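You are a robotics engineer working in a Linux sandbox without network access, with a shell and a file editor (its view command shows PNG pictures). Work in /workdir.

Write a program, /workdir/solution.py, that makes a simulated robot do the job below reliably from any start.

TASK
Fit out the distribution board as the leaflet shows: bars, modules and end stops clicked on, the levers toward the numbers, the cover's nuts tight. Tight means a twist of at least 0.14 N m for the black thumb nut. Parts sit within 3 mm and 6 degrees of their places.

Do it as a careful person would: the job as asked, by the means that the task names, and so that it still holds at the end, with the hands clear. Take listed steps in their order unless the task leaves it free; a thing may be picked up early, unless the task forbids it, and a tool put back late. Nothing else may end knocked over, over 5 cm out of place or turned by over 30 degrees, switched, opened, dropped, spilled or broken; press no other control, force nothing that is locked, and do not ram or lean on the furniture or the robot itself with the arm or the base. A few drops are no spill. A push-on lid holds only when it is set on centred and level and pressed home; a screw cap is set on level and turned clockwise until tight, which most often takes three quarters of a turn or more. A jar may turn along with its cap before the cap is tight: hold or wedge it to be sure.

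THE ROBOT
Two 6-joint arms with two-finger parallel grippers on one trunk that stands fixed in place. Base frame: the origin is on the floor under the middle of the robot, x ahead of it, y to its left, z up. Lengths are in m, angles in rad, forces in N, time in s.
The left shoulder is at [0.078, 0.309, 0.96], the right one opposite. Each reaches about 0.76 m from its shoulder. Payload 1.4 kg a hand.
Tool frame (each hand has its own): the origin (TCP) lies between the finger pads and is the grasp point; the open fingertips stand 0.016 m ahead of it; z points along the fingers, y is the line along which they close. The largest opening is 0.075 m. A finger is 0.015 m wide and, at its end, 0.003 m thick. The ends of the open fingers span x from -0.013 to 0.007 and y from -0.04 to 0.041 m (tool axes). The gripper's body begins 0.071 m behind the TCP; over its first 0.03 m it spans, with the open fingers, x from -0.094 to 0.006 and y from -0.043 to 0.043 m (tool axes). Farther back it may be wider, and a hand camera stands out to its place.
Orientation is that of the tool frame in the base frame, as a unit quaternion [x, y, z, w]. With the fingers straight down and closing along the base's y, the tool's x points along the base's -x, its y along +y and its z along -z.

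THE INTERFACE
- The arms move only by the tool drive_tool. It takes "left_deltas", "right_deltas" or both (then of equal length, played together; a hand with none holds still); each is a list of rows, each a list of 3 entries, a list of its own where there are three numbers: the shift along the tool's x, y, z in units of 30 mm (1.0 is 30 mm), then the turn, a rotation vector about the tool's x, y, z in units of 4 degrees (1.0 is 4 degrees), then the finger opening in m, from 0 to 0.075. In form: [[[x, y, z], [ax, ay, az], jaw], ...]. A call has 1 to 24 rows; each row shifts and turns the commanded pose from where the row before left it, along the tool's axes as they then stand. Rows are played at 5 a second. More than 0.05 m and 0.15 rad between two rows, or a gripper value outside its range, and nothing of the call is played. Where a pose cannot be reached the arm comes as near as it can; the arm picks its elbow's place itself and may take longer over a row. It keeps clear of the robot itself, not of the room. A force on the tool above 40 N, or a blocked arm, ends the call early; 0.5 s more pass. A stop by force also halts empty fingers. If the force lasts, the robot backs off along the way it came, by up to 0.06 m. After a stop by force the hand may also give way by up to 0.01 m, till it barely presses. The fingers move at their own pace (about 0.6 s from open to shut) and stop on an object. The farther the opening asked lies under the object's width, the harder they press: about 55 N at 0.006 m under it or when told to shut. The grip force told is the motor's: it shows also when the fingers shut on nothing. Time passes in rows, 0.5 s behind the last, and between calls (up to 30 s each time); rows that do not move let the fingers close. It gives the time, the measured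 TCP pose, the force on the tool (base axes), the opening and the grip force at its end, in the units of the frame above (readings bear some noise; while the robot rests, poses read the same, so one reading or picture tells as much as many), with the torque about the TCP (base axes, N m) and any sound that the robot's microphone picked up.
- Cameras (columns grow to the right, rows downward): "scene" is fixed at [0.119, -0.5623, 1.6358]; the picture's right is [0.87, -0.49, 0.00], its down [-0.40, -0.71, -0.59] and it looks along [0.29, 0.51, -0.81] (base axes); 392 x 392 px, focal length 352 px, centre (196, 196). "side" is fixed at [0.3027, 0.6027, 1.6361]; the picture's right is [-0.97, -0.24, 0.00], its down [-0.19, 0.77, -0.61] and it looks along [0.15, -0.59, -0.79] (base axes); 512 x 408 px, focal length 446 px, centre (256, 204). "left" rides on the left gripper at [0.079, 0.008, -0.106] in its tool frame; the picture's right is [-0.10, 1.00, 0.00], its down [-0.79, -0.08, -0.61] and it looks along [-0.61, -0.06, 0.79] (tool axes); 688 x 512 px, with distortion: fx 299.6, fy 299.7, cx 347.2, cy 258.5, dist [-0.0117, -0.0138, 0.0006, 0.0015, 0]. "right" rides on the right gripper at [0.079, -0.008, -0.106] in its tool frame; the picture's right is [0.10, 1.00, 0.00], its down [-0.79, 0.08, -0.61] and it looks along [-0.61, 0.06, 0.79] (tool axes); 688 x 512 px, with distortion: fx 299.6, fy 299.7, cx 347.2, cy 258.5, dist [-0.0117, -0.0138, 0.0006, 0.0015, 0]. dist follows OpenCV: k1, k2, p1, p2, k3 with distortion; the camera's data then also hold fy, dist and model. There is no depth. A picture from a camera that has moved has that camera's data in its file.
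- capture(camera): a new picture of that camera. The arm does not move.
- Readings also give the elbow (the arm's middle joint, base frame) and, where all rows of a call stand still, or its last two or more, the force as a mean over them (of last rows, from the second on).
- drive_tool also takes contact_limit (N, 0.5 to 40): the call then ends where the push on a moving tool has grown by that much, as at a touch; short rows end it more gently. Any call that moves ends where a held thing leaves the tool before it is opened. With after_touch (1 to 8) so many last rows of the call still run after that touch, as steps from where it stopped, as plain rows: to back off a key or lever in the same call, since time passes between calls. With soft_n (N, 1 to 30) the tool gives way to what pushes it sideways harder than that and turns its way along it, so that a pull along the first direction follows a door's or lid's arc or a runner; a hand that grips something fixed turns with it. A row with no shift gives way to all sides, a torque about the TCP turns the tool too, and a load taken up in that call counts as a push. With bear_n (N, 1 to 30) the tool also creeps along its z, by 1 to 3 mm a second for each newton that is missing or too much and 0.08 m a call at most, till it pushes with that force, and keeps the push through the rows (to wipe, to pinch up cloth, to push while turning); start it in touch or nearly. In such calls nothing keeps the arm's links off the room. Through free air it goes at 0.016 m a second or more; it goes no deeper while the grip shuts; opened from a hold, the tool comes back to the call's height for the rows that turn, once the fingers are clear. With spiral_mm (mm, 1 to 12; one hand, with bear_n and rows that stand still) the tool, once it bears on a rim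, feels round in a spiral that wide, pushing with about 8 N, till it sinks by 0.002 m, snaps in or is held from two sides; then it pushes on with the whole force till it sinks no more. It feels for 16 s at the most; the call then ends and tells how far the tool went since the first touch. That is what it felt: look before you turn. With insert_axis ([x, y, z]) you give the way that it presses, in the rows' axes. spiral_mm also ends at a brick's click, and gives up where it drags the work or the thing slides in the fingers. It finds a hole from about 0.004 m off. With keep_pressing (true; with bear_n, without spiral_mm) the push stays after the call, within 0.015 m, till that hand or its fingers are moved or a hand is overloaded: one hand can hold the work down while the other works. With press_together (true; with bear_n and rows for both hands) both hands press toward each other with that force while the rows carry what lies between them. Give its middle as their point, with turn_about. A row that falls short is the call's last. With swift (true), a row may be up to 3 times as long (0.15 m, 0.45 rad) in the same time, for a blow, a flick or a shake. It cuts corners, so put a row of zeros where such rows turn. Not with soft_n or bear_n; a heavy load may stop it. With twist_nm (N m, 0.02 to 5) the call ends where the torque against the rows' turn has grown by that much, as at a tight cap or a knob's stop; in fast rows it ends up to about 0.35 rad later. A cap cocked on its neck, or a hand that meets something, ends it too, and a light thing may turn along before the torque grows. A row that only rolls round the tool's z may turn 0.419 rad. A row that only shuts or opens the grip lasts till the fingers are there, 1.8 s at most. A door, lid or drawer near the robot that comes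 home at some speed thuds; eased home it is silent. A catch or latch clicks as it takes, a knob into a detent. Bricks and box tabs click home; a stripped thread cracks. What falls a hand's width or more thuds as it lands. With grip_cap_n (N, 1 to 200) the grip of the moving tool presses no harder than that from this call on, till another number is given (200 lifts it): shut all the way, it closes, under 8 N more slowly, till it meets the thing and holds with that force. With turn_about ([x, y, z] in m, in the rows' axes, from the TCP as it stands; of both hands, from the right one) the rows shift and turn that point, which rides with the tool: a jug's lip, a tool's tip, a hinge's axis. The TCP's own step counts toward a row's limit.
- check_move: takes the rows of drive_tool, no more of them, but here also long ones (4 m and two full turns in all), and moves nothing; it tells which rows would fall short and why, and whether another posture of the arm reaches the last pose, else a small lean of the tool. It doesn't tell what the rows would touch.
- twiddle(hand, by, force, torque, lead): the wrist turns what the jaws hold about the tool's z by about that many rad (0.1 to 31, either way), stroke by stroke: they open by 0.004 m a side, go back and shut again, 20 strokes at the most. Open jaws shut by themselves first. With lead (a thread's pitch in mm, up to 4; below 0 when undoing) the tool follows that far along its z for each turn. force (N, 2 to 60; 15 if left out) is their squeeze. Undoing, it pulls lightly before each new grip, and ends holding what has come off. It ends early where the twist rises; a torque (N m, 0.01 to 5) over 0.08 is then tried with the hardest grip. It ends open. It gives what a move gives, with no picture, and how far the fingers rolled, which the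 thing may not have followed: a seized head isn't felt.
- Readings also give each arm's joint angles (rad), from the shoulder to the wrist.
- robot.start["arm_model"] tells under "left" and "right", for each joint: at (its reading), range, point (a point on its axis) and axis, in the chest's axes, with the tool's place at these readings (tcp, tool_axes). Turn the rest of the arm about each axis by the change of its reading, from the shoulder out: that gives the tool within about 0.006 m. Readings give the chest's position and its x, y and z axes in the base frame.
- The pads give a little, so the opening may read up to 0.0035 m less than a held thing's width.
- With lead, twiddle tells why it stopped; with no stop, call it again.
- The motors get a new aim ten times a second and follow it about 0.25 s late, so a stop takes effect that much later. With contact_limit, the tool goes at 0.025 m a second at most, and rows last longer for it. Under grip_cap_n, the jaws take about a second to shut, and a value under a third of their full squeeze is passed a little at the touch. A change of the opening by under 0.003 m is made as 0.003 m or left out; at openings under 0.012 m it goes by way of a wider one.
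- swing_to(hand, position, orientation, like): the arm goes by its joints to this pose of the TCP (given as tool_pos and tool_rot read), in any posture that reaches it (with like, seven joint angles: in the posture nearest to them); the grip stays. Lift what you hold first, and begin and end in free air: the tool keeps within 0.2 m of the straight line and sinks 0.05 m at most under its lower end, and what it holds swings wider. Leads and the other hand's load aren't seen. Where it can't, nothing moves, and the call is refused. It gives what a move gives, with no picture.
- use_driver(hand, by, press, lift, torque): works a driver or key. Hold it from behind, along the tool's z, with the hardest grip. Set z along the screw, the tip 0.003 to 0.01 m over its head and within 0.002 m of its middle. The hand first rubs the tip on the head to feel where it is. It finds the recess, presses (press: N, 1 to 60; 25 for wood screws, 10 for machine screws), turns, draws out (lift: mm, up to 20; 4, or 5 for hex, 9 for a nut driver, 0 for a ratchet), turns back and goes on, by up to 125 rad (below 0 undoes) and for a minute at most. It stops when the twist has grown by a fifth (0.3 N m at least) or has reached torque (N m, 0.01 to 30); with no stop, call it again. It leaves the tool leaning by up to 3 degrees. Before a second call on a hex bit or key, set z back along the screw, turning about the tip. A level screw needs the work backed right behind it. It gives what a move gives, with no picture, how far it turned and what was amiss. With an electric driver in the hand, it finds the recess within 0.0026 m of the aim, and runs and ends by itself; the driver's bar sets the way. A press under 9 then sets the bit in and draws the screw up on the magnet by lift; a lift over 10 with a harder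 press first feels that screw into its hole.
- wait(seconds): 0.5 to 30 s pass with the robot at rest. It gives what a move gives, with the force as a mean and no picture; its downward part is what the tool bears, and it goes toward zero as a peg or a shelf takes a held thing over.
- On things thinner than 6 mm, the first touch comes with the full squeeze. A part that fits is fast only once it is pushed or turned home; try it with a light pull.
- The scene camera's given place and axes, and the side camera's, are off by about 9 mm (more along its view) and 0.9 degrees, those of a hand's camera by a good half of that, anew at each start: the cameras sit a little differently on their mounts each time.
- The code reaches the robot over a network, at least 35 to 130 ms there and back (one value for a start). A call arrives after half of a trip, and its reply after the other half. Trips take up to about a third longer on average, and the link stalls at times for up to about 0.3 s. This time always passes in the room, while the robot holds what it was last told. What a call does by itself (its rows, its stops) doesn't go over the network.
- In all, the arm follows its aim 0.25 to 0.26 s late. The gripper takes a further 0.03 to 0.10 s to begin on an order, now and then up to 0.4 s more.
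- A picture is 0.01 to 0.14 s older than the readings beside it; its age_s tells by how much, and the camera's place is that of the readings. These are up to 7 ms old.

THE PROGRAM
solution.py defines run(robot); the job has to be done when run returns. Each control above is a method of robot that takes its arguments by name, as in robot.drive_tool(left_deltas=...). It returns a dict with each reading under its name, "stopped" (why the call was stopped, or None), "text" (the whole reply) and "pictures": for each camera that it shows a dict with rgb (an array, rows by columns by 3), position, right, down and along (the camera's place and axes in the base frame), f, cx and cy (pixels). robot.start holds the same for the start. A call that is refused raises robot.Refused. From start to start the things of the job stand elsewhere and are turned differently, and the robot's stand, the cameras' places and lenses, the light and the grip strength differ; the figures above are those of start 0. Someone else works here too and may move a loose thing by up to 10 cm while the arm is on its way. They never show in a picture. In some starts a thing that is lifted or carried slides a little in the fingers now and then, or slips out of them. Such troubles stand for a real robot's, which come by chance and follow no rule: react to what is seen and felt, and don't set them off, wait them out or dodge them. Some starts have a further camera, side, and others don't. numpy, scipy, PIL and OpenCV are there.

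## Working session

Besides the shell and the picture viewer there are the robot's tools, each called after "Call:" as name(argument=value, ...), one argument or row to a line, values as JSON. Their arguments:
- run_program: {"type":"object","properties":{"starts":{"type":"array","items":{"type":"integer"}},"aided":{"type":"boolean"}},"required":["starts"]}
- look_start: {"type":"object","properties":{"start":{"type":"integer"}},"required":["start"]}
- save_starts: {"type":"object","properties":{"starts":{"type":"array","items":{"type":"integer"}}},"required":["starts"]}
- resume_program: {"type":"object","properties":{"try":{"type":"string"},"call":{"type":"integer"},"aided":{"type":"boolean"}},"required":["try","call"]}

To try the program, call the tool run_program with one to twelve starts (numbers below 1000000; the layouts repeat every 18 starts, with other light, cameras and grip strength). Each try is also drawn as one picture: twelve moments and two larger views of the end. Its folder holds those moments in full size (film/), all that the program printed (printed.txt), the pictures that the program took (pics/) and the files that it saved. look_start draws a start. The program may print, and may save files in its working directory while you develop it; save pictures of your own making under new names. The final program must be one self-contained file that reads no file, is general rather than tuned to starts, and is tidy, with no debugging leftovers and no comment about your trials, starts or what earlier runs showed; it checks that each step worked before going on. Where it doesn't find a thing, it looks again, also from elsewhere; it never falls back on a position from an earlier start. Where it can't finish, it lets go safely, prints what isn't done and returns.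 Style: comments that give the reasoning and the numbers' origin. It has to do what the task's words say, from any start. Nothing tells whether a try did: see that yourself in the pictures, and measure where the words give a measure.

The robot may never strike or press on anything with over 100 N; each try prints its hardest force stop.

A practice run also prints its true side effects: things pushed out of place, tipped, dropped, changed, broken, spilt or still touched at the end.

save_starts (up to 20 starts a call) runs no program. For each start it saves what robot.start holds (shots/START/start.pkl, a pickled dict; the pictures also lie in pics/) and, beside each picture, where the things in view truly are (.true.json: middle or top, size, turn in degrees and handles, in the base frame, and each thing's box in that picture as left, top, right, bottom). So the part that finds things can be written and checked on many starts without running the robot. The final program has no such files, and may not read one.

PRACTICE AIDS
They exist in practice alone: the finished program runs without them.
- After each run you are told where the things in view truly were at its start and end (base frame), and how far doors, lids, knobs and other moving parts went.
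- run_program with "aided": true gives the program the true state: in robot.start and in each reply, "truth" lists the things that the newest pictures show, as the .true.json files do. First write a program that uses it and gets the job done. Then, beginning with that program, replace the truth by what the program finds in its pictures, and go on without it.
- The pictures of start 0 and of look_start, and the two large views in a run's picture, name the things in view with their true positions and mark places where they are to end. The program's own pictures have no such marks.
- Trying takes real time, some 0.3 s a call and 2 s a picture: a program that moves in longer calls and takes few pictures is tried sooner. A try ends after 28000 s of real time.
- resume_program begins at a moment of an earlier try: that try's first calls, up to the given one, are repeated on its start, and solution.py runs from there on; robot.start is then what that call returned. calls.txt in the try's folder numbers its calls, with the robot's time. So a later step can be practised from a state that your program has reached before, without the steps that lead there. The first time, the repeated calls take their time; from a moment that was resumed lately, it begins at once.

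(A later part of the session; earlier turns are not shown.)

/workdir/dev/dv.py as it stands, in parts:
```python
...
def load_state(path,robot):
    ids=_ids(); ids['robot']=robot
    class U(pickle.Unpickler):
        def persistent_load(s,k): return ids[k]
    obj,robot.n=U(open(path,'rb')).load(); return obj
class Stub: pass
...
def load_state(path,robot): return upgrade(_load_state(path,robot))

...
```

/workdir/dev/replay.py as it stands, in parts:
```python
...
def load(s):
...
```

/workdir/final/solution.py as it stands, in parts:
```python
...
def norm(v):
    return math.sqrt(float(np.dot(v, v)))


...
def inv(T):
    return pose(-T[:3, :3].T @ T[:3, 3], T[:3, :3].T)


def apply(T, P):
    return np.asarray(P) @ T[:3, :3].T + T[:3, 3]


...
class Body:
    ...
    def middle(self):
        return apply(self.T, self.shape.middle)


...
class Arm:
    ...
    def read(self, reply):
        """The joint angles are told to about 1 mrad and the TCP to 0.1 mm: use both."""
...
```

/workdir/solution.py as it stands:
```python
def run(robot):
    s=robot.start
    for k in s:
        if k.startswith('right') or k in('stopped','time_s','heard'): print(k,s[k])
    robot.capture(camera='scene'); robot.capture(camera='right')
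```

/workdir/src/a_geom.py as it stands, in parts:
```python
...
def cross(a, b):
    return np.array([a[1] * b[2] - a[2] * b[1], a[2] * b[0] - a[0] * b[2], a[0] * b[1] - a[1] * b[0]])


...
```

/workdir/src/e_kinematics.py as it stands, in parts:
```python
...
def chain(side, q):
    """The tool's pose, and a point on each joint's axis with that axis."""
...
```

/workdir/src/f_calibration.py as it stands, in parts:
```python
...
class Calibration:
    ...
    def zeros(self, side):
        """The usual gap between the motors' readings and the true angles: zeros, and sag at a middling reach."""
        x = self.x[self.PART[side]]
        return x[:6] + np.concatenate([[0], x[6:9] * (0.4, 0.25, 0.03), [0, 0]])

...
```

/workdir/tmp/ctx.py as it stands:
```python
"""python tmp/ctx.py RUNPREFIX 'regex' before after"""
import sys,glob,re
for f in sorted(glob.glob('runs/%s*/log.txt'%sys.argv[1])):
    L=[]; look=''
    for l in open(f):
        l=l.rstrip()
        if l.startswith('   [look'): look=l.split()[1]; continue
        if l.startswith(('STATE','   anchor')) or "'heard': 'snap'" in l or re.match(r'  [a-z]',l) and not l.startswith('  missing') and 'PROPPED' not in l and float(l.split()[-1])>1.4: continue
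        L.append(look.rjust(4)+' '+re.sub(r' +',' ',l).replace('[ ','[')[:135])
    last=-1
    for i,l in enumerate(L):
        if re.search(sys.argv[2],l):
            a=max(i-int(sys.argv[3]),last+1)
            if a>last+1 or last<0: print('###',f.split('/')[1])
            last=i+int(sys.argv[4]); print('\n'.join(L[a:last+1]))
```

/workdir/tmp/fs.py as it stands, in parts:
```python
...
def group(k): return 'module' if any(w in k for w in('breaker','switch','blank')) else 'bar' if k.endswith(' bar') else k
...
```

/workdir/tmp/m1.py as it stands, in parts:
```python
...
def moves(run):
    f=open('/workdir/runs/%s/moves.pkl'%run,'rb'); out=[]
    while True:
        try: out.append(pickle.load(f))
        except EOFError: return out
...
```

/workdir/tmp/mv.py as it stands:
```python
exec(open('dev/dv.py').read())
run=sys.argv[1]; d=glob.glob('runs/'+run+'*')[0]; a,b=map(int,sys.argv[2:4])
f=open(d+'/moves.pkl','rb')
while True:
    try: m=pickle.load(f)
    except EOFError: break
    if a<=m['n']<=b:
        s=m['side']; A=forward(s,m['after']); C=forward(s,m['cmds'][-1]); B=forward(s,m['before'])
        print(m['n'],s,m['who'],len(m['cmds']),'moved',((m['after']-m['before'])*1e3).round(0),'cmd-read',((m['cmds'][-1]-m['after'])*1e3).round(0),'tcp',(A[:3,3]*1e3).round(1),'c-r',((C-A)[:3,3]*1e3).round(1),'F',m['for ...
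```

```bash
cd /workdir && cp backup/solution_v1.py solution.py && cat > tmp/drops.py <<'E'
exec(open('dev/head.txt').read())
import glob,pickle,re,os
out=[]
for d in sorted(glob.glob('runs/0[45]*')):
    if not os.path.exists(d+'/log.txt'): continue
    L=open(d+'/log.txt').read().split('\n'); drops=[l for l in L if l.startswith('DROP')]
    if not drops: continue
    s=int(d.split('start')[1]); robot=Stub(); robot.start=None
    ns=sorted(int(os.path.basename(p)[1:-6]) for p in glob.glob(d+'/a*.state'))
    for l in drops:
        m=re.match(r'DROP (.*) \[(.*)\] height (-?\d+) call (\d+)',l); name,p,h,n=m.group(1),np.array(m.group(2).split(),float),int(m.group(3)),int(m.group(4))
        later=[k for k in ns if k>n]
        if not later: print(d,name,h,'no later state'); continue
        try: sc=load_state(d+'/a%d.state'%later[0],robot)
        except Exception as e: print(d,e); continue
        c=[t for t in sc.things if t.kind.name==name and not t.fitted]
        if not c: print(d,name,h,'not found',later[0]-n); continue
        t=min(c,key=lambda t:norm(t.middle()[:2]-p[:2])); b=apply(inv(sc.base.T),p)
        out.append((h,norm(t.middle()[:2]-p[:2])*1e3,name,t.flat,b[:2].round(2),d[5:],later[0]-n))
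for o in sorted(out,key=lambda o:o[0]): print('h %3d moved %3.0f'%o[:2],*o[2:])
E
python tmp/drops.py | head -120
```

```text
h  20 moved  21 busbar True [-0.17  0.1 ] 050_start117 21
h  21 moved   3 blue breaker True [-0.16  0.14] 050_start119 21
h  22 moved 120 green breaker False [-0.1   0.22] 050_start118 21
h  38 moved   4 yellow breaker True [-0.16  0.13] 050_start116 20
h  43 moved   3 main switch False [-0.    0.09] 050_start113 20
h  44 moved   3 busbar False [0.05 0.02] 050_start110 21
h  45 moved  70 cable entry True [-0.08 -0.06] 050_start111 21
h  46 moved   6 main switch True [-0.12  0.5 ] 050_start116 21
h  47 moved  22 green bar False [ 0.06 -0.06] 050_start112 21
h  47 moved  13 main switch True [-0.12  0.51] 050_start116 22
h  55 moved  18 red breaker False [-0.01 -0.07] 050_start111 21
h  62 moved   5 cover True [0.18 0.07] 050_start113 20
h  72 moved   1 thumb nut True [0.01 0.38] 050_start119 21
h  78 moved  10 blue bar True [-0.11  0.13] 050_start112 20
h  81 moved  20 main switch True [-0.1   0.49] 050_start116 20
h  85 moved  15 yellow breaker True [0.04 0.19] 050_start115 20
h  87 moved  35 end stop True [-0.13  0.17] 050_start112 20
h  87 moved 431 thumb nut True [-0.09 -0.31] 050_start113 115
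h  88 moved  50 main switch True [-0.12  0.41] 050_start117 20
h  89 moved  12 yellow breaker True [0.04 0.19] 050_start116 20
h  89 moved  59 end stop True [-0.16  0.15] 050_start119 20
h  90 moved  17 end stop True [-0.14  0.18] 050_start112 20
h  90 moved  74 cable entry True [-0.03  0.26] 050_start114 20
h  90 moved  19 cable entry True [-0.15  0.07] 050_start116 20
h  91 moved  66 cable entry True [-0.04  0.14] 050_start113 20
h  91 moved  46 cable entry True [-0.14  0.04] 050_start116 20
h  92 moved  36 cable entry True [-0.09  0.38] 050_start110 20
h  92 moved  23 red breaker True [-0.12 -0.1 ] 050_start117 20
h  92 moved  17 green breaker True [-0.03 -0.24] 050_start119 20
h  93 moved   7 blue breaker True [ 0.06 -0.31] 050_start113 20
h  93 moved 100 cable entry True [-0.02  0.25] 050_start117 20
h  95 moved 192 blue breaker True [ 0.   -0.01] 050_start112 20
h  96 moved 117 green bar True [-0.03 -0.07] 050_start117 20
h  97 moved  16 green breaker True [0.05 0.27] 050_start112 20
h  97 moved  22 cable entry True [-0.12 -0.23] 050_start117 20
h  98 moved 116 green bar True [-0.1  -0.05] 050_start110 20
h  98 moved 100 main switch True [0.13 0.18] 050_start114 20
h  99 moved  77 cover True [ 0.12 -0.  ] 050_start113 20
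h  99 moved 143 red breaker True [ 0.   -0.06] 050_start117 20
h 102 moved 106 leakage breaker True [ 0.04 -0.19] 050_start118 20
h 103 moved 101 green breaker True [-0.08  0.16] 050_start114 20
h 104 moved 131 green breaker False [-0.17  0.14] 050_start114 20
h 105 moved 152 green breaker True [-0.1   0.17] 050_start113 20
h 105 moved  23 leakage breaker True [-0.13 -0.35] 050_start115 20
h 107 moved  41 end stop True [-0.02  0.27] 050_start112 20
h 107 moved  34 blue breaker True [-0.05 -0.3 ] 050_start117 20
h 107 moved 233 green breaker False [-0.   -0.08] 050_start117 39
h 108 moved  96 cable entry True [-0.12  0.14] 050_start113 20
h 108 moved  15 blue breaker True [ 0.05 -0.25] 050_start118 20
h 108 moved 102 leakage breaker True [-0.12  0.11] 050_start119 20
h 112 moved 116 main switch False [-0.08  0.18] 050_start110 20
h 115 moved 193 main switch True [0.  0.3] 050_start112 20
h 116 moved 410 leakage breaker False [-0.08 -0.26] 050_start115 20
h 117 moved 102 leakage breaker False [ 0.02 -0.04] 050_start111 39
h 119 moved 102 busbar False [ 0.06 -0.13] 050_start110 20
h 119 moved  20 main switch True [-0.05  0.23] 050_start117 20
h 120 moved 141 end stop True [0.01 0.07] 050_start113 20
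h 121 moved 194 red breaker True [0.   0.05] 050_start113 20
h 126 moved  19 cable entry True [0.04 0.48] 050_start119 20
h 132 moved  80 blue bar True [-0.15  0.1 ] 050_start112 20
h 132 moved 108 green bar False [-0.07 -0.01] 050_start117 20
h 137 moved  51 blue bar True [-0.1   0.19] 050_start110 20
h 189 moved 125 green bar False [-0.09  0.04] 050_start113 20
```

```bash
cd /workdir && for d in runs/047_* runs/050_* runs/052_*; do echo "$d drops=$(grep -c -E '^DROP|has slipped from' $d/log.txt) $(grep -E '^(GAVE|WATCH|END|EXC|Trace)' $d/log.txt | tr '\n' ' ')"; done
```

```text
runs/047_start100 drops=0 END t=1852 calls 1084 
runs/047_start101 drops=0 END t=1646 calls 1024 
runs/047_start102 drops=3 GAVE UP red breaker END t=1364 calls 888 
runs/047_start103 drops=0 Traceback (most recent call last): 
runs/047_start104 drops=0 END t=1647 calls 964 
runs/047_start105 drops=1 Traceback (most recent call last): 
runs/047_start106 drops=0 END t=1629 calls 969 
runs/047_start107 drops=1 GAVE UP yellow breaker END t=651 calls 387 
runs/047_start108 drops=0 END t=1787 calls 1121 
runs/047_start109 drops=1 GAVE UP blank module END t=1414 calls 888 
runs/050_start110 drops=7 WATCHDOG GAVE UP main switch WATCHDOG GAVE UP leakage breaker END t=2088 calls 971 
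runs/050_start111 drops=4 WATCHDOG GAVE UP leakage breaker GAVE UP green breaker END t=2521 calls 1430 
runs/050_start112 drops=9 END t=2292 calls 1352 
runs/050_start113 drops=11 GAVE UP cable entry WATCHDOG GAVE UP thumb nut END t=3044 calls 1815 
runs/050_start114 drops=4 WATCHDOG GAVE UP green breaker GAVE UP end stop END t=2197 calls 1215 
runs/050_start115 drops=3 WATCHDOG GAVE UP leakage breaker WATCHDOG GAVE UP yellow breaker END t=1723 calls 832 
runs/050_start116 drops=9 WATCHDOG GAVE UP red breaker WATCHDOG GAVE UP green breaker END t=2174 calls 1239 
runs/050_start117 drops=13 WATCHDOG GAVE UP green breaker GAVE UP end stop END t=2977 calls 1554 
runs/050_start118 drops=3 GAVE UP leakage breaker WATCHDOG GAVE UP green breaker END t=2221 calls 1083 
runs/050_start119 drops=6 END t=2074 calls 1217 
runs/052_start120 drops=0 END t=1881 calls 1195 
runs/052_start121 drops=0 END t=1970 calls 1150 
runs/052_start122 drops=3 GAVE UP busbar END t=1601 calls 1045 
runs/052_start123 drops=0 END t=1784 calls 1044 
runs/052_start124 drops=0 END t=1959 calls 1112 
runs/052_start125 drops=3 END t=2201 calls 1318 
runs/052_start126 drops=0 END t=1818 calls 1083 
runs/052_start127 drops=0 END t=2076 calls 1213 
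runs/052_start128 drops=3 END t=2204 calls 1223 
runs/052_start129 drops=1 END t=2107 calls 1257 
runs/052_start130 drops=1 END t=1829 calls 1051 
runs/052_start131 drops=1 WATCHDOG GAVE UP thumb nut END t=2453 calls 1554 
```

```bash
cd /workdir && cat > tmp/wt.py <<'E'
exec(open('dev/head.txt').read())
import glob,pickle
A={j:[] for j in (1,2,3,4,5)}
for d in sorted(glob.glob('runs/05[24]_start*')):
    robot=Stub(); robot.start=None
    sc=load_state(d+'/p1.state',robot); c=apply(sc.base.T,(0,0,.08))
    f=open(d+'/moves.pkl','rb')
    while True:
        try: m=pickle.load(f)
        except EOFError: break
        if m['stopped'] or m['who'][0]!='follow' or m['who'][1] not in('travel','settle','rise'): continue
        q=m['after']+sc.calibration.zeros(m['side']); T,pts,ax=chain(m['side'],q)
        if norm((T[:3,3]-c)[:2])>0.1: continue
        lever=np.cross(ax,c-pts)[:,2]*(m['held']=='cover')
        st=m['after']-m['before']; last=m['cmds'][-1]-([m['before']]+list(m['cmds']))[-2]
        for j in A:
            if abs(st[j])>0.008 and (len(m['cmds'])<2 or np.sign(last[j])==np.sign(st[j])): A[j].append((1,np.sign(st[j]),lever[j]/STIFFNESS[j],(m['cmds'][-1]-m['after'])[j]))
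for j,a in A.items():
    a=np.array(a); x=np.linalg.lstsq(a[:,:3],a[:,3],rcond=None)[0]; r=a[:,3]-a[:,:3]@x; k=a[:,2]!=0
    print(j,len(a),k.sum(),'bias %.1f fric %.1f weight %.2f N'%(x[0]*1e3,x[1]*1e3,x[2]),'rms %.1f cover rms %.1f'%(r.std()*1e3,r[k].std()*1e3),'mean sag %.1f'%(a[k,2].mean()*x[2]*1e3))
E
python tmp/wt.py; python tmp/ctx.py 054 'do not get round the nut|in the way of the thumb' 5 2 | cut -c1-200 | head -60
```

```text
1 783 50 bias -7.6 fric 15.3 weight 1.98 N rms 8.9 cover rms 4.4 mean sag -11.9
2 1285 84 bias -2.4 fric 6.5 weight 1.08 N rms 14.2 cover rms 8.0 mean sag -4.6
3 1475 85 bias -2.6 fric 8.4 weight 1.99 N rms 10.0 cover rms 9.4 mean sag -20.9
4 398 40 bias -3.5 fric 9.2 weight 1.27 N rms 6.3 cover rms 5.7 mean sag -6.2
5 442 32 bias -0.0 fric 5.5 weight 2.23 N rms 5.9 cover rms 6.3 mean sag -8.6
### 054_start133
 820  held thumb nut edges 0.90/0 shown 1.00 [-0.4 0. -0.3][0. -2.1 -0. ] wide 0.90 [-0.3 0. -0.3][-0. -2.4 -0.3]
 842  settle 4 [-2.606 3.758 -3.226] miss 4.7 room 0.54 [9.8 -2.7 -5.6]
 842  hover off [-0.5 0.7 3.8] turn [0.7 0.8 0.1] F [9.8 -2.7 -5.6] w 20.7
 842  lowered off [-0.6 0.6 2.1] turn [0.4 0.4 0.1] F [9.1 -3.3 2.6] w 20.7 aim [0.5 -0.7]
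 842  pressed off [-0.6 1.1 2.5] turn [0.5 0.3 0.2] F [4.9 -0.7 -1.5] w 20.7 False
 842 thumb nut: something is in the way of the thumb nut
 842 PLAN thumb nut fiL8/22 0.9 t=1278 call 851 cpu 266
 842  held thumb nut edges 0.89/0 shown 1.00 [-0.3 0. -0.3][-0. -2.6 -0. ] wide 0.88 [-0.3 0. -0.3][-0. -3. -0.2]
### 054_start133
 880  settle 4 [-3.313 3.122 -3.644] miss 4.7 room 0.52 [-3.3 3.8 -8.9]
 880  hover off [-0.8 0.6 3.4] turn [0.6 0.9 -0. ] F [-3.3 3.8 -8.9] w 20.7
 880  lowered off [-0.6 0.6 2. ] turn [0.6 0.7 -0. ] F [11.4 -4.6 2. ] w 20.7 aim [0.5 -0.7]
 880  pressed off [-1. 1.1 2. ] turn [0.6 0.8 0. ] F [-6.1 3.7 -4.7] w 20.7 False
 880  settle 4 [-3.933 3.866 -3.755] miss 5.6 room 0.51 [5.4 -1.6 -4.7]
 880 thumb nut: something is in the way of the thumb nut
 880 PLAN thumb nut seL8/22 piL10/22 fiL10/22 1.4 t=1320 call 892 cpu 271
 880  held thumb nut edges 0.98/0 shown 1.00 [-0.4 0.1 -0.1][0.1 3.3 -0. ] wide 0.93 [-0.4 0.1 -0. ][0.2 3.6 0. ]
### 054_start135
 785  * twist 0.11 23 z 4.16 hand [-0.364 -0.311 8.339] [-4. 2.1 -0.3] w 20.5 None
 785  * twist 0.14 23 z 3.70 hand [-1.036 -0.319 8.975] [-11.5 5.7 -2.7] w 20.8 None
 785  * twist 0.07 23 z 3.24 hand [-0.89 -0.176 7.115] [-9.3 3.8 -1.7] w 20.5 None
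 785  * twist 0.05 23 z 2.78 hand [-0.352 -0.609 8.693] [-3.3 2.3 -1.8] w 20.8 None
 785  settle 4 [-3.82 0.982 -2.483] miss 4.3 room 0.46 [-6.1 2.4 -1.7]
 785 thumb nut: the fingers do not get round the nut
 785 PLAN stroke left 165.6 tilt 10
 840  * twist 0.08 23 z 2.32 hand [-0.213 0.302 8.671] [-5.2 2.5 -0.7] w 20.8 None
### 054_start139
 968  rests [-1.054 -0.057 0.841] [0.429 0.038 -1.127] 1.64
 968 PLAN stroke right 165.6 tilt 10
 970  * twist 0.13 23 z 6.00 hand [-0.493 0.399 11.026] [-8.4 -3.5 0.2] w 20.6 None
 970  * twist 0.13 23 z 5.54 hand [-0.435 0.071 10.415] [-9.5 -2.3 0.6] w 20.6 None
 970  settle 4 [4.525 1.578 3.179] miss 5.3 room 0.43 [9. 1.1 0. ]
 970 thumb nut: the fingers do not get round the nut
 970 PLAN stroke right 151.20000000000002 tilt 10
 991  * twist 0.14 21 z 5.08 hand [0.145 -1.583 9.218] [-12.4 -2.7 -2.9] w 20.4 None
### 054_start140
 804  * twist 0.06 23 z 2.78 hand [0.559 1.18 9.291] [-4.1 1.3 0.2] w 20.6 None
 804  * twist 0.06 23 z 2.32 hand [0.647 0.752 10.749] [2.2 -1.4 -0.3] w 20.6 None
 804  * twist 0.16 23 z 1.86 hand [0.022 0.426 8.964] [-12.7 6.6 -3.8] w 20.6 None
 804  * twist 0.11 23 z 1.40 hand [0.187 0.108 9.896] [-2.3 0.7 -0.4] w 20.6 None
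 804  settle 4 [2.623 -1.841 5.13 ] miss 4.8 room 0.37 [2.8 -1.9 -1.2]
 804 thumb nut: the fingers do not get round the nut
 804 PLAN stroke left 165.6 tilt 10
 873  * twist 0.06 23 z 0.94 hand [-0.15 -0.504 9.385] [-6.2 2.5 0. ] w 20.6 None
```

```bash
cd /workdir && sed -i "s/'F',m\['force'\])/'F',m['force'],'lag',(m['x'][:12]*1e3).round(0).astype(int))/" tmp/mv.py && python tmp/mv.py 054_start135 826 839 | cut -c1-300; echo; python tmp/mv.py 054_start133 843 850 | cut -c1-300; echo;  python tmp/mv.py 054_start139 981 990 | cut -c1-300
```

```text
826 1 ['set_jaw', 'turn_once', 'tighten'] 1 moved [-2.  0. -0. -4.  2. -1.] cmd-read [  4.   1. -15.  22.  -2.  -7.] tcp [485.3  90.1 831.9] c-r [-1.8 -1.6  3. ] F [-0.4 -0.8 -0.7] lag [ 1 -3 -3  4 -2  1  3 17  9  9  7  5]
827 1 ['follow', 'turn_once', 'tighten'] 24 moved [ -43.   -1.   -5.   68.  351. 2834.] cmd-read [ -3.  12. -16.  10.   5.   6.] tcp [479.9  85.8 833.6] c-r [ 2.   1.5 -1.4] F [-11.9   6.4  -1.1] lag [ 1 -3 -3  4 -2  1  3 17  9  9  7  5]
828 1 ['follow', 'settle', 'turn_once'] 1 moved [ -3.  -2.   2. -13.   1.  -3.] cmd-read [-3.  2. -4. -0.  5. -0.] tcp [483.   86.  833.9] c-r [2.  1.7 0. ] F [ 3.6 -2.8  1.2] lag [ 1 -3 -5  2 -2  1  3 17  9  9  7  5]
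829 1 ['set_jaw', 'turn_once', 'tighten'] 1 moved [1. 0. 0. 0. 3. 4.] cmd-read [-4.  2. -4. -1.  2. -4.] tcp [483.   86.  833.6] c-r [2.  1.7 0.3] F [-0.2 -0.8  0.7] lag [ 0 -2 -5  5 -2  3  3 17  9  9  7  5]
830 1 ['follow', 'turn_once', 'tighten'] 23 moved [   47.    -4.     8.   -59.  -356. -2823.] cmd-read [  1.   8. -22.  26.  -0. -18.] tcp [484.4  89.1 833.2] c-r [-0.1 -0.3  1.8] F [-3.3  2.3 -1.8] lag [ 0 -2 -5  5 -2  3  3 17  9  9  7  5]
831 1 ['set_jaw', 'turn_once', 'tighten'] 1 moved [-2.  0. -0. -2. -0. -1.] cmd-read [  3.   8. -21.  28.   0. -18.] tcp [485.2  89.5 833.2] c-r [-0.9 -0.7  1.8] F [ 3.7 -2.1  0.2] lag [ 0 -2 -5  5 -2  3  3 17  9  9  7  5]
832 1 ['follow', 'turn_once', 'tighten'] 24 moved [ -45.    1.  -13.   62.  354. 2822.] cmd-read [ -2.  17. -14.  21.   5.   8.] tcp [484.4  84.7 836.5] c-r [-1.6  3.  -4.1] F [ 2.1 -1.   0.4] lag [ 0 -2 -5  5 -2  3  3 17  9  9  7  5]
833 1 ['follow', 'settle', 'turn_once'] 1 moved [ 1.  9.  0. 19.  4.  0.] cmd-read [-5. 15.  1.  7.  3.  2.] tcp [479.1  87.5 832.2] c-r [-2.2  4.  -7. ] F [ 4.5 -2.7  0.9] lag [ 0  0 -3  9 -2  3  3 17  9  9  7  5]
834 1 ['follow', 'settle', 'turn_once'] 1 moved [-1. -0. -1. -0. -3.  1.] cmd-read [ -5.  -2. -10.  -7.  -4.   0.] tcp [479.6  87.4 832.6] c-r [ 5.1 -0.7  3.6] F [-4.3  2.4 -1.2] lag [ 0 -1 -3  9 -2  3  3 17  9  9  7  5]
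835 1 ['follow', 'settle', 'turn_once'] 1 moved [ -0.  -1.  12. -15.   3.  -1.] cmd-read [ -5.  -2. -12.   1.  -2.  -4.] tcp [480.1  87.8 830.2] c-r [4.  0.3 4. ] F [ 9.7 -5.5 -0.2] lag [-1 -1 -3  6 -1  3  3 17  9  9  6  5]
836 1 ['follow', 'settle', 'turn_once'] 1 moved [ 1.  1. -1.  6. -1.  2.] cmd-read [ -4.  -4. -19.  12.  -6.  -1.] tcp [478.6  87.9 830.1] c-r [ 3.5 -0.4  6.7] F [-6.1  2.4 -1.7] lag [-1 -1 -3  8 -1  3  3 17  9  9  6  5]
837 1 ['follow', 'rise', 'recover'] 4 moved [  1. -30. -75. 100.   0.   3.] cmd-read [ -3. -12. -14.  14.  -1.  -2.] tcp [479.3  87.3 862.1] c-r [1.7 0.5 8.8] F [10.7 -4.7 -0.5] lag [-1  0 -5  6 -1  3  3 17  9  9  6  5]
839 1 ['follow', 'travel', 'hover'] 4 moved [   0.    1.   -3.  -61.  -11. -381.] cmd-read [  0.   1.  -7. -16.  -8.  -6.] tcp [479.2  89.1 862.7] c-r [ 4.2 -3.4  1.3] F [-7.3  4.7 -1.2] lag [-1  2 -5  5 -1  3  3 16  9  9  6  5]

843 1 ['follow', 'settle', 'fit_in'] 2 moved [ 1.  1.  2.  0.  3. -0.] cmd-read [ 11.  -7. -40.  21.  -2.   4.] tcp [479.6  88.6 841.9] c-r [ 3.6 -7.9 13.2] F [-5.3  5.7 -5.4] lag [  5 -20 -14   7   1   0   3  16   9   9   6   6]
844 1 ['follow', 'settle', 'fit_in'] 2 moved [  0.  12. -21.  18.  -1.  -2.] cmd-read [ 10. -15. -34.  11.  -5.   6.] tcp [479.7  88.3 841.8] c-r [ 4.9 -9.3 15.6] F [-11.7   7.9  -7. ] lag [  5 -20 -15   7   1   1   3  15   9   9   6   6]
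845 1 ['follow', 'settle', 'fit_in'] 2 moved [-1. -2. -1.  0.  1.  1.] cmd-read [ 11. -44. -28.  -8.  -5.   7.] tcp [480.2  88.5 842.8] c-r [  9.6 -12.1  27.4] F [-2.3  2.4 -7.9] lag [  5 -20 -15   7   1   1   3  15   9   9   6   6]
846 1 ['follow', 'settle', 'fit_in'] 2 moved [ 1. -1.  1. -2.  2.  0.] cmd-read [ 12. -47. -15. -15.  -7.   6.] tcp [480.4  88.4 843.1] c-r [  7.9 -11.9  25.3] F [ 9.8 -2.7 -5.6] lag [  5 -20 -14   5   1   1   3  15   9   9   6   6]
847 1 ['follow', 'fit_in', 'advance'] 2 moved [  0. -10.  24. -23.  -1.   0.] cmd-read [ 10.  -5.  -2. -16.  -3.   4.] tcp [480.1  88.3 841.5] c-r [ 2.3 -7.   3. ] F [ 9.1 -3.3  2.6] lag [  5 -20 -13   4   0   1   3  15   9   9   6   6]
848 1 ['press', 'fit_in', 'advance'] 10 moved [-0. -2.  2.  0.  2. -0.] cmd-read [  5. -18.  -9.   2.  -2.   2.] tcp [480.1  88.8 841.9] c-r [ 2.3 -4.5 10.5] F [ 4.9 -0.7 -1.5] lag [  5 -20 -13   4   0   1   3  15   9   9   6   6]
849 1 ['follow', 'fit_in', 'advance'] 2 moved [  1.  10. -17.  16.  -1.   0.] cmd-read [  9. -11. -31.  10. -10.   3.] tcp [479.6  88.4 841.6] c-r [ 4.  -8.7 13. ] F [-8.   5.7 -6.7] lag [  5 -20 -13   4   0   1   3  15   9   9   6   6]
850 1 ['follow', 'settle', 'fit_in'] 2 moved [ -0.  16. -29.  25.  -0.  -0.] cmd-read [  9. -30. -18. -13. -10.   4.] tcp [479.8  88.3 841.6] c-r [  7.2 -10.8  18.1] F [-15.8   9.1  -7.4] lag [  5 -20 -15   3  -1   1   3  15   9   9   6   6]

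981 -1 ['follow', 'settle', 'turn_once'] 1 moved [ 2. -2.  4.  1.  3.  1.] cmd-read [ 1.  1.  5.  8. -1.  7.] tcp [ 484.9 -179.1  834.6] c-r [-4.1 -0.6 -1.6] F [ 4.2  0.1 -0.3] lag [ 1 -1 -2 -4  0 -1  3 16  9 10  9  6]
982 -1 ['set_jaw', 'turn_once', 'tighten'] 1 moved [-0. -0.  4. -0. -1. -0.] cmd-read [2. 1. 2. 8. 0. 7.] tcp [ 483.8 -179.5  833.8] c-r [-3.1 -0.2 -0.8] F [2.9 0.3 1. ] lag [ 1 -1 -2 -3  0 -1  3 16  9 10  9  6]
983 -1 ['follow', 'turn_once', 'tighten'] 23 moved [ -48.    2.   -3.  -13.  357. 2835.] cmd-read [ -2.   8. -11.   6.   0.  11.] tcp [ 484.3 -173.9  834.1] c-r [ 1.5 -0.4 -0.7] F [-9.5 -2.3  0.6] lag [ 1 -1 -2 -3  0 -1  3 16  9 10  9  6]
984 -1 ['set_jaw', 'turn_once', 'tighten'] 1 moved [-2.  0. -1. -1. -2. -2.] cmd-read [  0.   8. -11.   7.   3.  12.] tcp [ 484.8 -174.3  834.2] c-r [ 1.   0.  -0.9] F [-6.1 -1.  -0.4] lag [ 1 -1 -2 -3  0 -1  3 16  9 10  9  6]
985 -1 ['follow', 'turn_once', 'tighten'] 24 moved [   48.    -1.    -8.    13.  -355. -2832.] cmd-read [  3.   7.  -5.  12. -10.  -8.] tcp [ 487.3 -179.4  835.6] c-r [-2.8  2.3 -1.8] F [ 0.1 -0.5  0.1] lag [ 1 -1 -2 -3  0 -1  3 16  9 10  9  6]
986 -1 ['follow', 'settle', 'turn_once'] 1 moved [-0. -1.  6. 11.  0.  1.] cmd-read [ 4.  0. 13.  2. -5. -1.] tcp [ 483.2 -180.8  834.8] c-r [-5.2  1.1 -3.2] F [3.3 0.7 0.5] lag [ 1 -1  2  1 -1 -1  3 16  9 10  9  6]
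987 -1 ['follow', 'settle', 'turn_once'] 1 moved [  3.   1.  14. -16.   1.   0.] cmd-read [ 2. -2.  2. -6. -7. -3.] tcp [ 482.3 -180.   831. ] c-r [0.6 2.5 0.1] F [-5.6 -2.2  0.1] lag [ 1 -1  1 -3 -1 -1  3 16  9 10  9  6]
988 -1 ['follow', 'settle', 'turn_once'] 1 moved [-1. -0. -8. 10. -1. -1.] cmd-read [ -1.  -3. -10.   5.  -8.  -2.] tcp [ 482.5 -180.1  833.2] c-r [1.9 1.7 3.7] F [-2.5 -1.9 -1.8] lag [ 1 -1  0 -1 -1 -1  3 16  9  9  9  6]
989 -1 ['follow', 'settle', 'turn_once'] 1 moved [  1.  -0. -15.  -7.   2.   1.] cmd-read [-1. -1.  3. -7. -8. -2.] tcp [ 488.4 -178.1  836.7] c-r [ 0.6  1.1 -0.7] F [9.  1.1 0. ] lag [ 1 -1  0 -2 -1 -1  3 16  9  9  9  6]
990 -1 ['follow', 'travel', 'hover'] 4 moved [ -5. -25. -67.  67.   3. 248.] cmd-read [  1. -21.  -3.   3.  10.  10.] tcp [ 484.1 -179.4  864.3] c-r [ 1.9 -0.7  9.5] F [ 3.7  0.6 -3.1] lag [ 1 -1 -1 -1 -1 -1  3 16  9  9  9  6]
```

```bash
cd /workdir; ls; wc -l solution.py src/*.py; cmp solution.py backup/solution_v1.py && echo same; ls runs | tail -30
```

```text
backup
dev
final
lst.py
lst2.py
pics
runs
shots
solution.py
src
start0
tmp
up.py
  2779 solution.py
   120 src/a_geom.py
   141 src/b_solids.py
   116 src/c_models.py
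   307 src/d_vision.py
    91 src/e_kinematics.py
   113 src/f_calibration.py
   248 src/g_arm.py
   190 src/h_things.py
   329 src/i_scene.py
    72 src/j_routes.py
    57 src/k_grasps.py
   377 src/l_plan.py
    13 src/m_seats.py
   445 src/n_actions.py
   193 src/o_job.py
  5591 total
same
052_start127
052_start128
052_start129
052_start130
052_start131
054_start132
054_start133
054_start134
054_start135
054_start136
054_start137
054_start138
054_start139
054_start140
054_start141
054_start142
054_start143
055_start144
055_start145
055_start146
055_start147
055_start148
055_start149
055_start150
055_start151
055_start152
055_start153
055_start154
055_start155
056_start147
```

```bash
cd /workdir; cat src/g_arm.py src/j_routes.py
```

```text
# ---------------------------------------------------------------------------
# Moving an arm
# ---------------------------------------------------------------------------
ROW_SHIFT, ROW_TURN, ROWS_PER_CALL = 0.045, 0.135, 24  # a tenth under the limits of a row
WIDE_OPEN = 0.075
STIFFNESS = np.array([80.0, 80, 80, 10, 10, 10])  # N m/rad; fits the force readings against command minus angle


class Trouble(Exception):
    """A step did not go as planned; the caller looks again and retries."""


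def camera_pose(picture):
    U, _, V = np.linalg.svd(np.column_stack([picture["right"], picture["down"], picture["along"]]))
    return pose(picture["position"], U @ V)


class Lag:
    """How far the joints stop short of their commands, learnt at each move by a Kalman filter.

    The lag is a bias from the weight (6), friction against the way each joint turns (6), and a wander of the
    commanded point by about a millimetre that fades within some rows (3).
    """

    WANDER = 1.3 * MM
    USUAL = np.array([0, -5, 0, 0, 0, 0, 2.5, 15.5, 9, 9, 7, 5, 0, 0, 0]) * 1e-3
    SPREAD = np.concatenate([np.array([1.5, 5, 5, 4, 2, 2]) * 1e-3, 0.3 * USUAL[6:12], [WANDER] * 3])

    def __init__(self, side):
        self.side = side
        self.x = self.USUAL.copy()
        self.P = np.diag(self.SPREAD ** 2)

    def effects(self, q, way):
        J = jacobian(self.side, q)
        return np.hstack([np.eye(6), np.diag(way), np.linalg.solve(J.T @ J + 1e-4 * np.eye(6), J.T)[:, :3]])

    def command(self, q, step):
        """The command that ends a step at q. A joint that hardly turns is left in the middle of its friction."""
        return q + self.effects(q, np.clip(step / 2e-3, -1, 1)) @ self.x

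    def fade(self, rows, travel):
        keep = 0.9 ** (rows + 1)
        self.x[12:] *= keep
        self.P[12:] *= keep
        self.P[:, 12:] *= keep
        self.P[12:, 12:] += np.eye(3) * (1 - keep ** 2) * self.WANDER ** 2
        self.P[:6, :6] += np.diag(np.array([1, 25, 25, 16, 4, 1]) * 1e-6 * (0.01 + min(travel, 1.0)))

    def learn(self, q, command, step, last_step):
        """Only joints that turned, or that stick beyond their friction, tell anything; a brisk stop tells less."""
        off = command - self.command(q, np.zeros(6))
        use = (step * np.sign(off) > 2.5e-3) | (np.abs(off) > self.x[6:12])
        H = self.effects(q, np.sign(off))[use]
        S = H @ self.P @ H.T + np.diag(2e-3 ** 2 + (0.15 * last_step[use]) ** 2)
        miss = (command - q)[use] - H @ self.x
        if miss @ np.linalg.solve(S, miss) < 60:  # else something was in the way
            gain = self.P @ H.T @ np.linalg.inv(S)
            self.x = np.clip(self.x + gain @ miss, self.USUAL - 3 * self.SPREAD, self.USUAL + 3 * self.SPREAD)
            self.P -= gain @ H @ self.P


class Arm:
    def __init__(self, robot, name, calibration):
        self.robot, self.name, self.calibration = robot, name, calibration
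        self.side = 1 if name == "left" else -1
        self.held, self.grip = None, None  # the thing in the hand, and its pose in the tool frame
        self.first_grip, self.grip_doubt = None, 0.0  # that pose as first known, and within how many mm or degrees
        self.holding, self.closed = 0.0, 0.0  # its width, and the reading when the jaws had shut on it
        self.read(robot.start)
        self.mount = inv(forward(self.side, self.q)) @ camera_pose(robot.start["pictures"][name])
        self.aim = forward(self.side, self.q)  # the commanded pose, which the rows start from
        self.jaw = WIDE_OPEN
        self.command = self.q.copy()
        self.adrift, self.played = False, 0  # the commanded pose is only guessed; the rows since it was last set outright
        self.lag = Lag(self.side)
        self.other = None
        self.clicked = False  # the last sound from a clip was its taking, not its letting go

    def read(self, reply):
        """The joint angles are told to about 1 mrad and the TCP to 0.1 mm: use both."""
        T = pose(reply[self.name + "_tool_pos"], Rotation.from_quat(reply[self.name + "_tool_rot"]).as_matrix())
        q = np.delete(reply[self.name + "_joint angles"], 2)
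        weight = np.array([10.0, 10, 10, 1, 1, 1])
        J = jacobian(self.side, q) * weight[:, None]
        miss = twist_between(forward(self.side, q), T) * weight
        self.q = q + np.linalg.solve(J.T @ J + 0.3 * np.eye(6), J.T @ miss)
        self.width = reply[self.name + "_gripper_width"]
        if DEBUG: self.force = np.array(reply[self.name + "_contact_force"])
        if DEBUG: self.torque = np.array(reply[self.name + "_ft_torque"])
        self.carry()

    def tool(self):
        return self.calibration.tool(self.side, self.q)

    def carry(self):
        if self.held:
            self.held.T = self.tool() @ self.grip

    def has_lost(self):
        return self.held is not None and self.width < self.closed - 2.5 * MM

    def lose_track(self):
        """A stop of either arm, or a row out of reach, has moved the commanded pose to about where the tool is."""
        self.command, self.aim, self.adrift = self.q, forward(self.side, self.q), True

    def regain_track(self):
        """Rows are relative and their small errors add up, but a swing sets the commanded pose outright. If it is
        refused, a later one will do."""
        T = forward(self.side, self.command)
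        with contextlib.suppress(self.robot.Refused):
            self.read(self.robot.swing_to(hand=self.name, position=T[:3, 3].tolist(), like=np.insert(self.q, 2, 0).tolist(),
                                          orientation=Rotation.from_matrix(T[:3, :3]).as_quat().tolist()))
            self.aim, self.adrift, self.played = T, False, 0

    def bodies(self, T=None, jaw=None):
        """The hand, the forearm and what is held, with the tool at T."""
        T = self.tool() if T is None else T
        held = [Body(self.held.shape, T @ self.grip)] if self.held else []
        return hand_at(self.side, T, self.width if jaw is None else jaw) + links_at(self.side, T) + held

    def set_jaw(self, opening, **options):
        self.jaw = min(opening, WIDE_OPEN)
        self.lag.fade(1, 0)
        return play({self: [self.command]}, **options)

    def rows(self, commands, jaw):
        rows = []
        for q in commands:
            T = forward(self.side, q)
            step = inv(self.aim) @ T
            rows.append([(step[:3, 3] / 0.03).tolist(), (rotvec(step[:3, :3]) / (4 * DEG)).tolist(), float(jaw)])
            self.aim, self.command, self.played = T, q, self.played + 1
        return rows

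    def lead(self, path):
        """Commands that make the joints themselves follow a path of angles."""
        return [self.lag.command(q, q - before) for before, q in zip([self.q] + path, path)]

    def follow(self, path, free=True, **options):
        """Go along a path. Only a move that ends in free air tells the lag."""
        before = self.q
        self.lag.fade(len(path) - 1, np.abs(path[-1] - before).max())
        reply = play({self: self.lead(path)}, **options)
        if free and not self.adrift:
            self.lag.learn(self.q, self.command, self.q - before, path[-1] - ([before] + path)[-2])
        return reply

    def push(self, q, force, point):
        """How much farther than q to command each joint so that a point of the tool, held up, pushes with this force."""
        q = q + self.calibration.zeros(self.side)
        return jacobian(self.side, q).T @ np.concatenate([force, cross(forward(self.side, q)[:3, :3] @ point, force)]) / STIFFNESS

    def motors(self, T):
        q, room = self.calibration.motors(self.side, T)
        if room < 0.005:
            raise Trouble("the %s arm cannot reach there" % self.name)
        return q

    def line(self, T, step, start=None):
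        """Joint angles along the straight line from where the tool is to the pose T, a step (m) apart."""
        start = self.tool() if start is None else start
        way = twist_between(start, T)
        count = max(1, math.ceil(max(norm(way[:3]), 0.2 * norm(way[3:])) / step))
        return [self.motors(blend(start, T, (k + 1) / count)) for k in range(count)]

    def nudge(self, T, point, height=0.3):
        """Joint angles a small step nearer to T. The place of one point of the tool counts most, and the sticky
        second and fifth joints are spared where the others can do it with a slight tilt."""
        tool = self.tool()
        J = jacobian(self.side, self.q + self.calibration.zeros(self.side))
        J[:3] -= skew(tool[:3, :3] @ point) @ J[3:]
        want = np.concatenate([apply(T, point) - apply(tool, point), twist_between(tool, T)[3:]])
        weight = np.array([1, 1, height, 0.05, 0.05, 0.05]) ** 2
        step = np.linalg.solve(J.T * weight @ J + np.diag([0, 0.15, 0.02, 0, 0.045, 0]) ** 2, J.T * weight @ want)
        return self.q + step * (1, 1, 0.75, 0.8, 1, 1)  # the third and fourth overshoot when they break loose

    def settle(self, T, tolerance, point=PAD, tries=5, height=0.3):
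        """Nudge until a point of the tool is within the tolerance of its goal; a miss in height counts only in part."""
        miss = np.inf
        for attempt in range(tries + 1):
            tool, before = self.tool(), miss
            miss = max(norm((apply(T, point) - apply(tool, point)) * (1, 1, height)), 0.04 * norm(twist_between(tool, T)[3:]))
            if DEBUG and (attempt == tries and miss > tolerance or DEBUG > 1): print('   settle', attempt, (apply(tool, point) - apply(T, point)) / MM, 'miss %.1f' % (miss / MM), 'room %.2f' % self.calibration.motors(self.side, T)[1], self.force)
            if miss < tolerance or attempt == tries or min(miss, before) > 6 * MM and attempt:  # the last: it is blocked
                return miss
            self.follow(self.line(T, 5 * MM) if miss > 4 * MM else [self.nudge(T, point, height)])

    def within_limits(self, commands):
        """The commands with further ones between them where a step would be too long for a row."""
        result, last, T = [], self.command, self.aim
        for q in commands:
            q = np.clip(q, np.maximum(LOWEST, (-9, -9, FOREARM_BEND + 0.03, -9, -9, -9)) + 0.005, HIGHEST - 0.005)
            count = 1
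            while True:
                between = last + np.outer(np.arange(1, count + 1) / count, q - last)
                stack = [T] + list(forward(self.side, between))
                steps = np.array([twist_between(a, b) for a, b in zip(stack, stack[1:])])
                if np.linalg.norm(steps[:, :3], axis=1).max() < ROW_SHIFT and np.linalg.norm(steps[:, 3:], axis=1).max() < ROW_TURN:
                    break
                count += 1
            result += list(between)
            last, T = q, stack[-1]
        return result

    def picture(self):
        return self.robot.capture(camera=self.name)["pictures"][self.name]


def play(commands, **options):
    """Send lists of joint commands, one for each row, to one arm or both at once; gives the last reply.

    A stop is a trouble unless the options ask for one.
    """
    commands = {arm: arm.within_limits(qs) for arm, qs in commands.items()}
    length, first = max(len(qs) for qs in commands.values()), next(iter(commands))
    calls = -(-length // ROWS_PER_CALL)
    for k in range(calls):
        part = range(k * length // calls, (k + 1) * length // calls)
        rows = {arm.name + "_deltas": arm.rows([qs[min(i, len(qs) - 1)] for i in part], arm.jaw)
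                for arm, qs in commands.items()}
        if DEBUG: q_before = {arm: arm.q for arm in commands}
        try:
            reply = first.robot.drive_tool(**rows, **options)
        except first.robot.Refused as reason:
            for arm in commands:
                arm.lose_track()
            raise Trouble("a move was refused: %s" % reason) from None
        first.read(reply)
        first.other.read(reply)
        if DEBUG: record_move(commands, part, q_before, reply)
        for sound in re.findall("snap|pop", reply.get("heard") or ""):
            first.clicked = sound == "snap"
        short = [arm for arm in commands if any(key.startswith(arm.name) and "out of reach" in key for key in reply)]
        for arm in (first, first.other) if reply["stopped"] else short:
            arm.lose_track()
        for arm in commands:
            if arm.has_lost():
                raise Trouble("the %s has slipped from the %s hand" % (arm.held.kind.name, arm.name))
        if short:
            raise Trouble("the %s arm fell short" % short[0].name)
        if reply["stopped"] and not options:
            raise Trouble("the %s arm was stopped: %s" % (first.name, reply["stopped"]))
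        if reply["stopped"]:
            break
    return reply


# ---------------------------------------------------------------------------
# Getting from one pose to another without touching anything
# ---------------------------------------------------------------------------
def height_of(bodies):
    """How far the lowest corner of some bodies is above the table."""
    return min((body.shape.corners @ body.T[2, :3]).min() + body.T[2, 3] for body in bodies) - TABLE_Z


def gap(bodies, obstacles, enough=0.03):
    return min(height_of(bodies), clearance(bodies, obstacles, enough))


def raised(arm, T, rise):
    """The pose so much higher. Where the arm is too short or too cramped for that, the hand leans as it rises."""
    pads, height = apply(T, PAD), height_of(arm.bodies(T)) + rise
    axis = unit(cross(pads - shoulder(arm.side), Z))
    for lean in (0, 3, -3, 6, -6, 10, -10, 15, -15, 22, -22):
        leant = twisted(T, np.concatenate([rise * Z, axis * lean * DEG]), pads)
        leant = shifted(leant, max(0.0, height - height_of(arm.bodies(leant))) * Z)
        if arm.calibration.motors(arm.side, leant)[1] > 0.06:
            return leant
    raise Trouble("the %s arm cannot rise there" % arm.name)


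def above(arm, T, obstacles, clear=0.014):
    """The nearest pose over T in which hand and load are clear of everything."""
    rises = np.arange(0.02, 0.13, 0.01)
    return raised(arm, T, next((rise for rise in rises if gap(arm.bodies(shifted(T, rise * Z), arm.jaw), obstacles) > clear), 0.13))


def swing(arm, a, b):
    """Joint angles on the way from a to b, a row apart, beginning and ending gently."""
    stack = forward(arm.side, a + np.outer(np.linspace(0, 1, 9), b - a))
    steps = np.array([twist_between(p, q) for p, q in zip(stack, stack[1:])])
    rows = 8 * max(np.linalg.norm(steps[:, :3], axis=1).max() / ROW_SHIFT, np.linalg.norm(steps[:, 3:], axis=1).max() / ROW_TURN)
    pace = np.concatenate([[0.5], np.ones(max(0, math.ceil(rows - 0.9))), [0.5]])
    return list(a + np.outer(np.cumsum(pace) / pace.sum(), b - a))


def route(arm, goal, obstacles, margin=0.012):
    """Joint angles for a way to the pose: up, across and down. It crosses higher than the tallest part (76 mm), so
    that a thing which somebody has moved is not hit either."""
    start, jaw = arm.tool(), max(arm.width, arm.jaw)
    least = min(gap(arm.bodies(T, jaw), obstacles, margin) for T in (start, goal)) - 2 * MM

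    def free(path, growth):
        """The gap may be as small as at the two ends, but has to grow with the distance from them."""
        for T in (arm.calibration.tool(arm.side, q) for a, b in zip(path, path[1:]) for q in ((a + b) / 2, b)):
            away = min(norm(T[:3, 3] - end[:3, 3]) for end in (start, goal))
            if gap(arm.bodies(T, jaw), obstacles, margin) < min(margin, least + growth * away):
                return False
        return True

    path = swing(arm, arm.q, arm.motors(goal))
    if len(path) <= 2 and free([arm.q] + path, 0):
        return path
    rng = np.random.default_rng(0)
    # If need be, the hand first backs off along its fingers, swings by a detour, or passes closer to things.
    for growth, detour, back, height in itertools.product((0.2, 0), (0, 0.15, 0.15, 0.3, 0.3, 0.45), (0, 0.04), (0.09, 0.12, 0.16, 0.21)):
        with contextlib.suppress(Trouble):
            ends = start @ pose(-back * Z), goal
            over = [raised(arm, T, height - low) if (low := height_of(arm.bodies(T))) < height else T for T in ends]
            up = [arm.q] + arm.line(ends[0], 0.02) * (back > 0) + arm.line(over[0], 0.02, ends[0]) * (over[0] is not ends[0])
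            down = [arm.motors(over[1])] + arm.line(goal, 0.02, over[1]) * (over[1] is not goal)
            a, b = up[-1], down[0]
            via = np.clip((a + b) / 2 + detour * rng.normal(size=6) * (1, 1, 1, 1, 0.5, 0), LOWEST + 0.3, HIGHEST - 0.3)
            across = swing(arm, a, via) + swing(arm, via, b) if detour else swing(arm, a, b)
            if free([a] + across, growth) and free(up, 0) and free(down, 0):
                return up[1:] + across + down[1:]
    raise Trouble("no free way for the %s arm" % arm.name)
```

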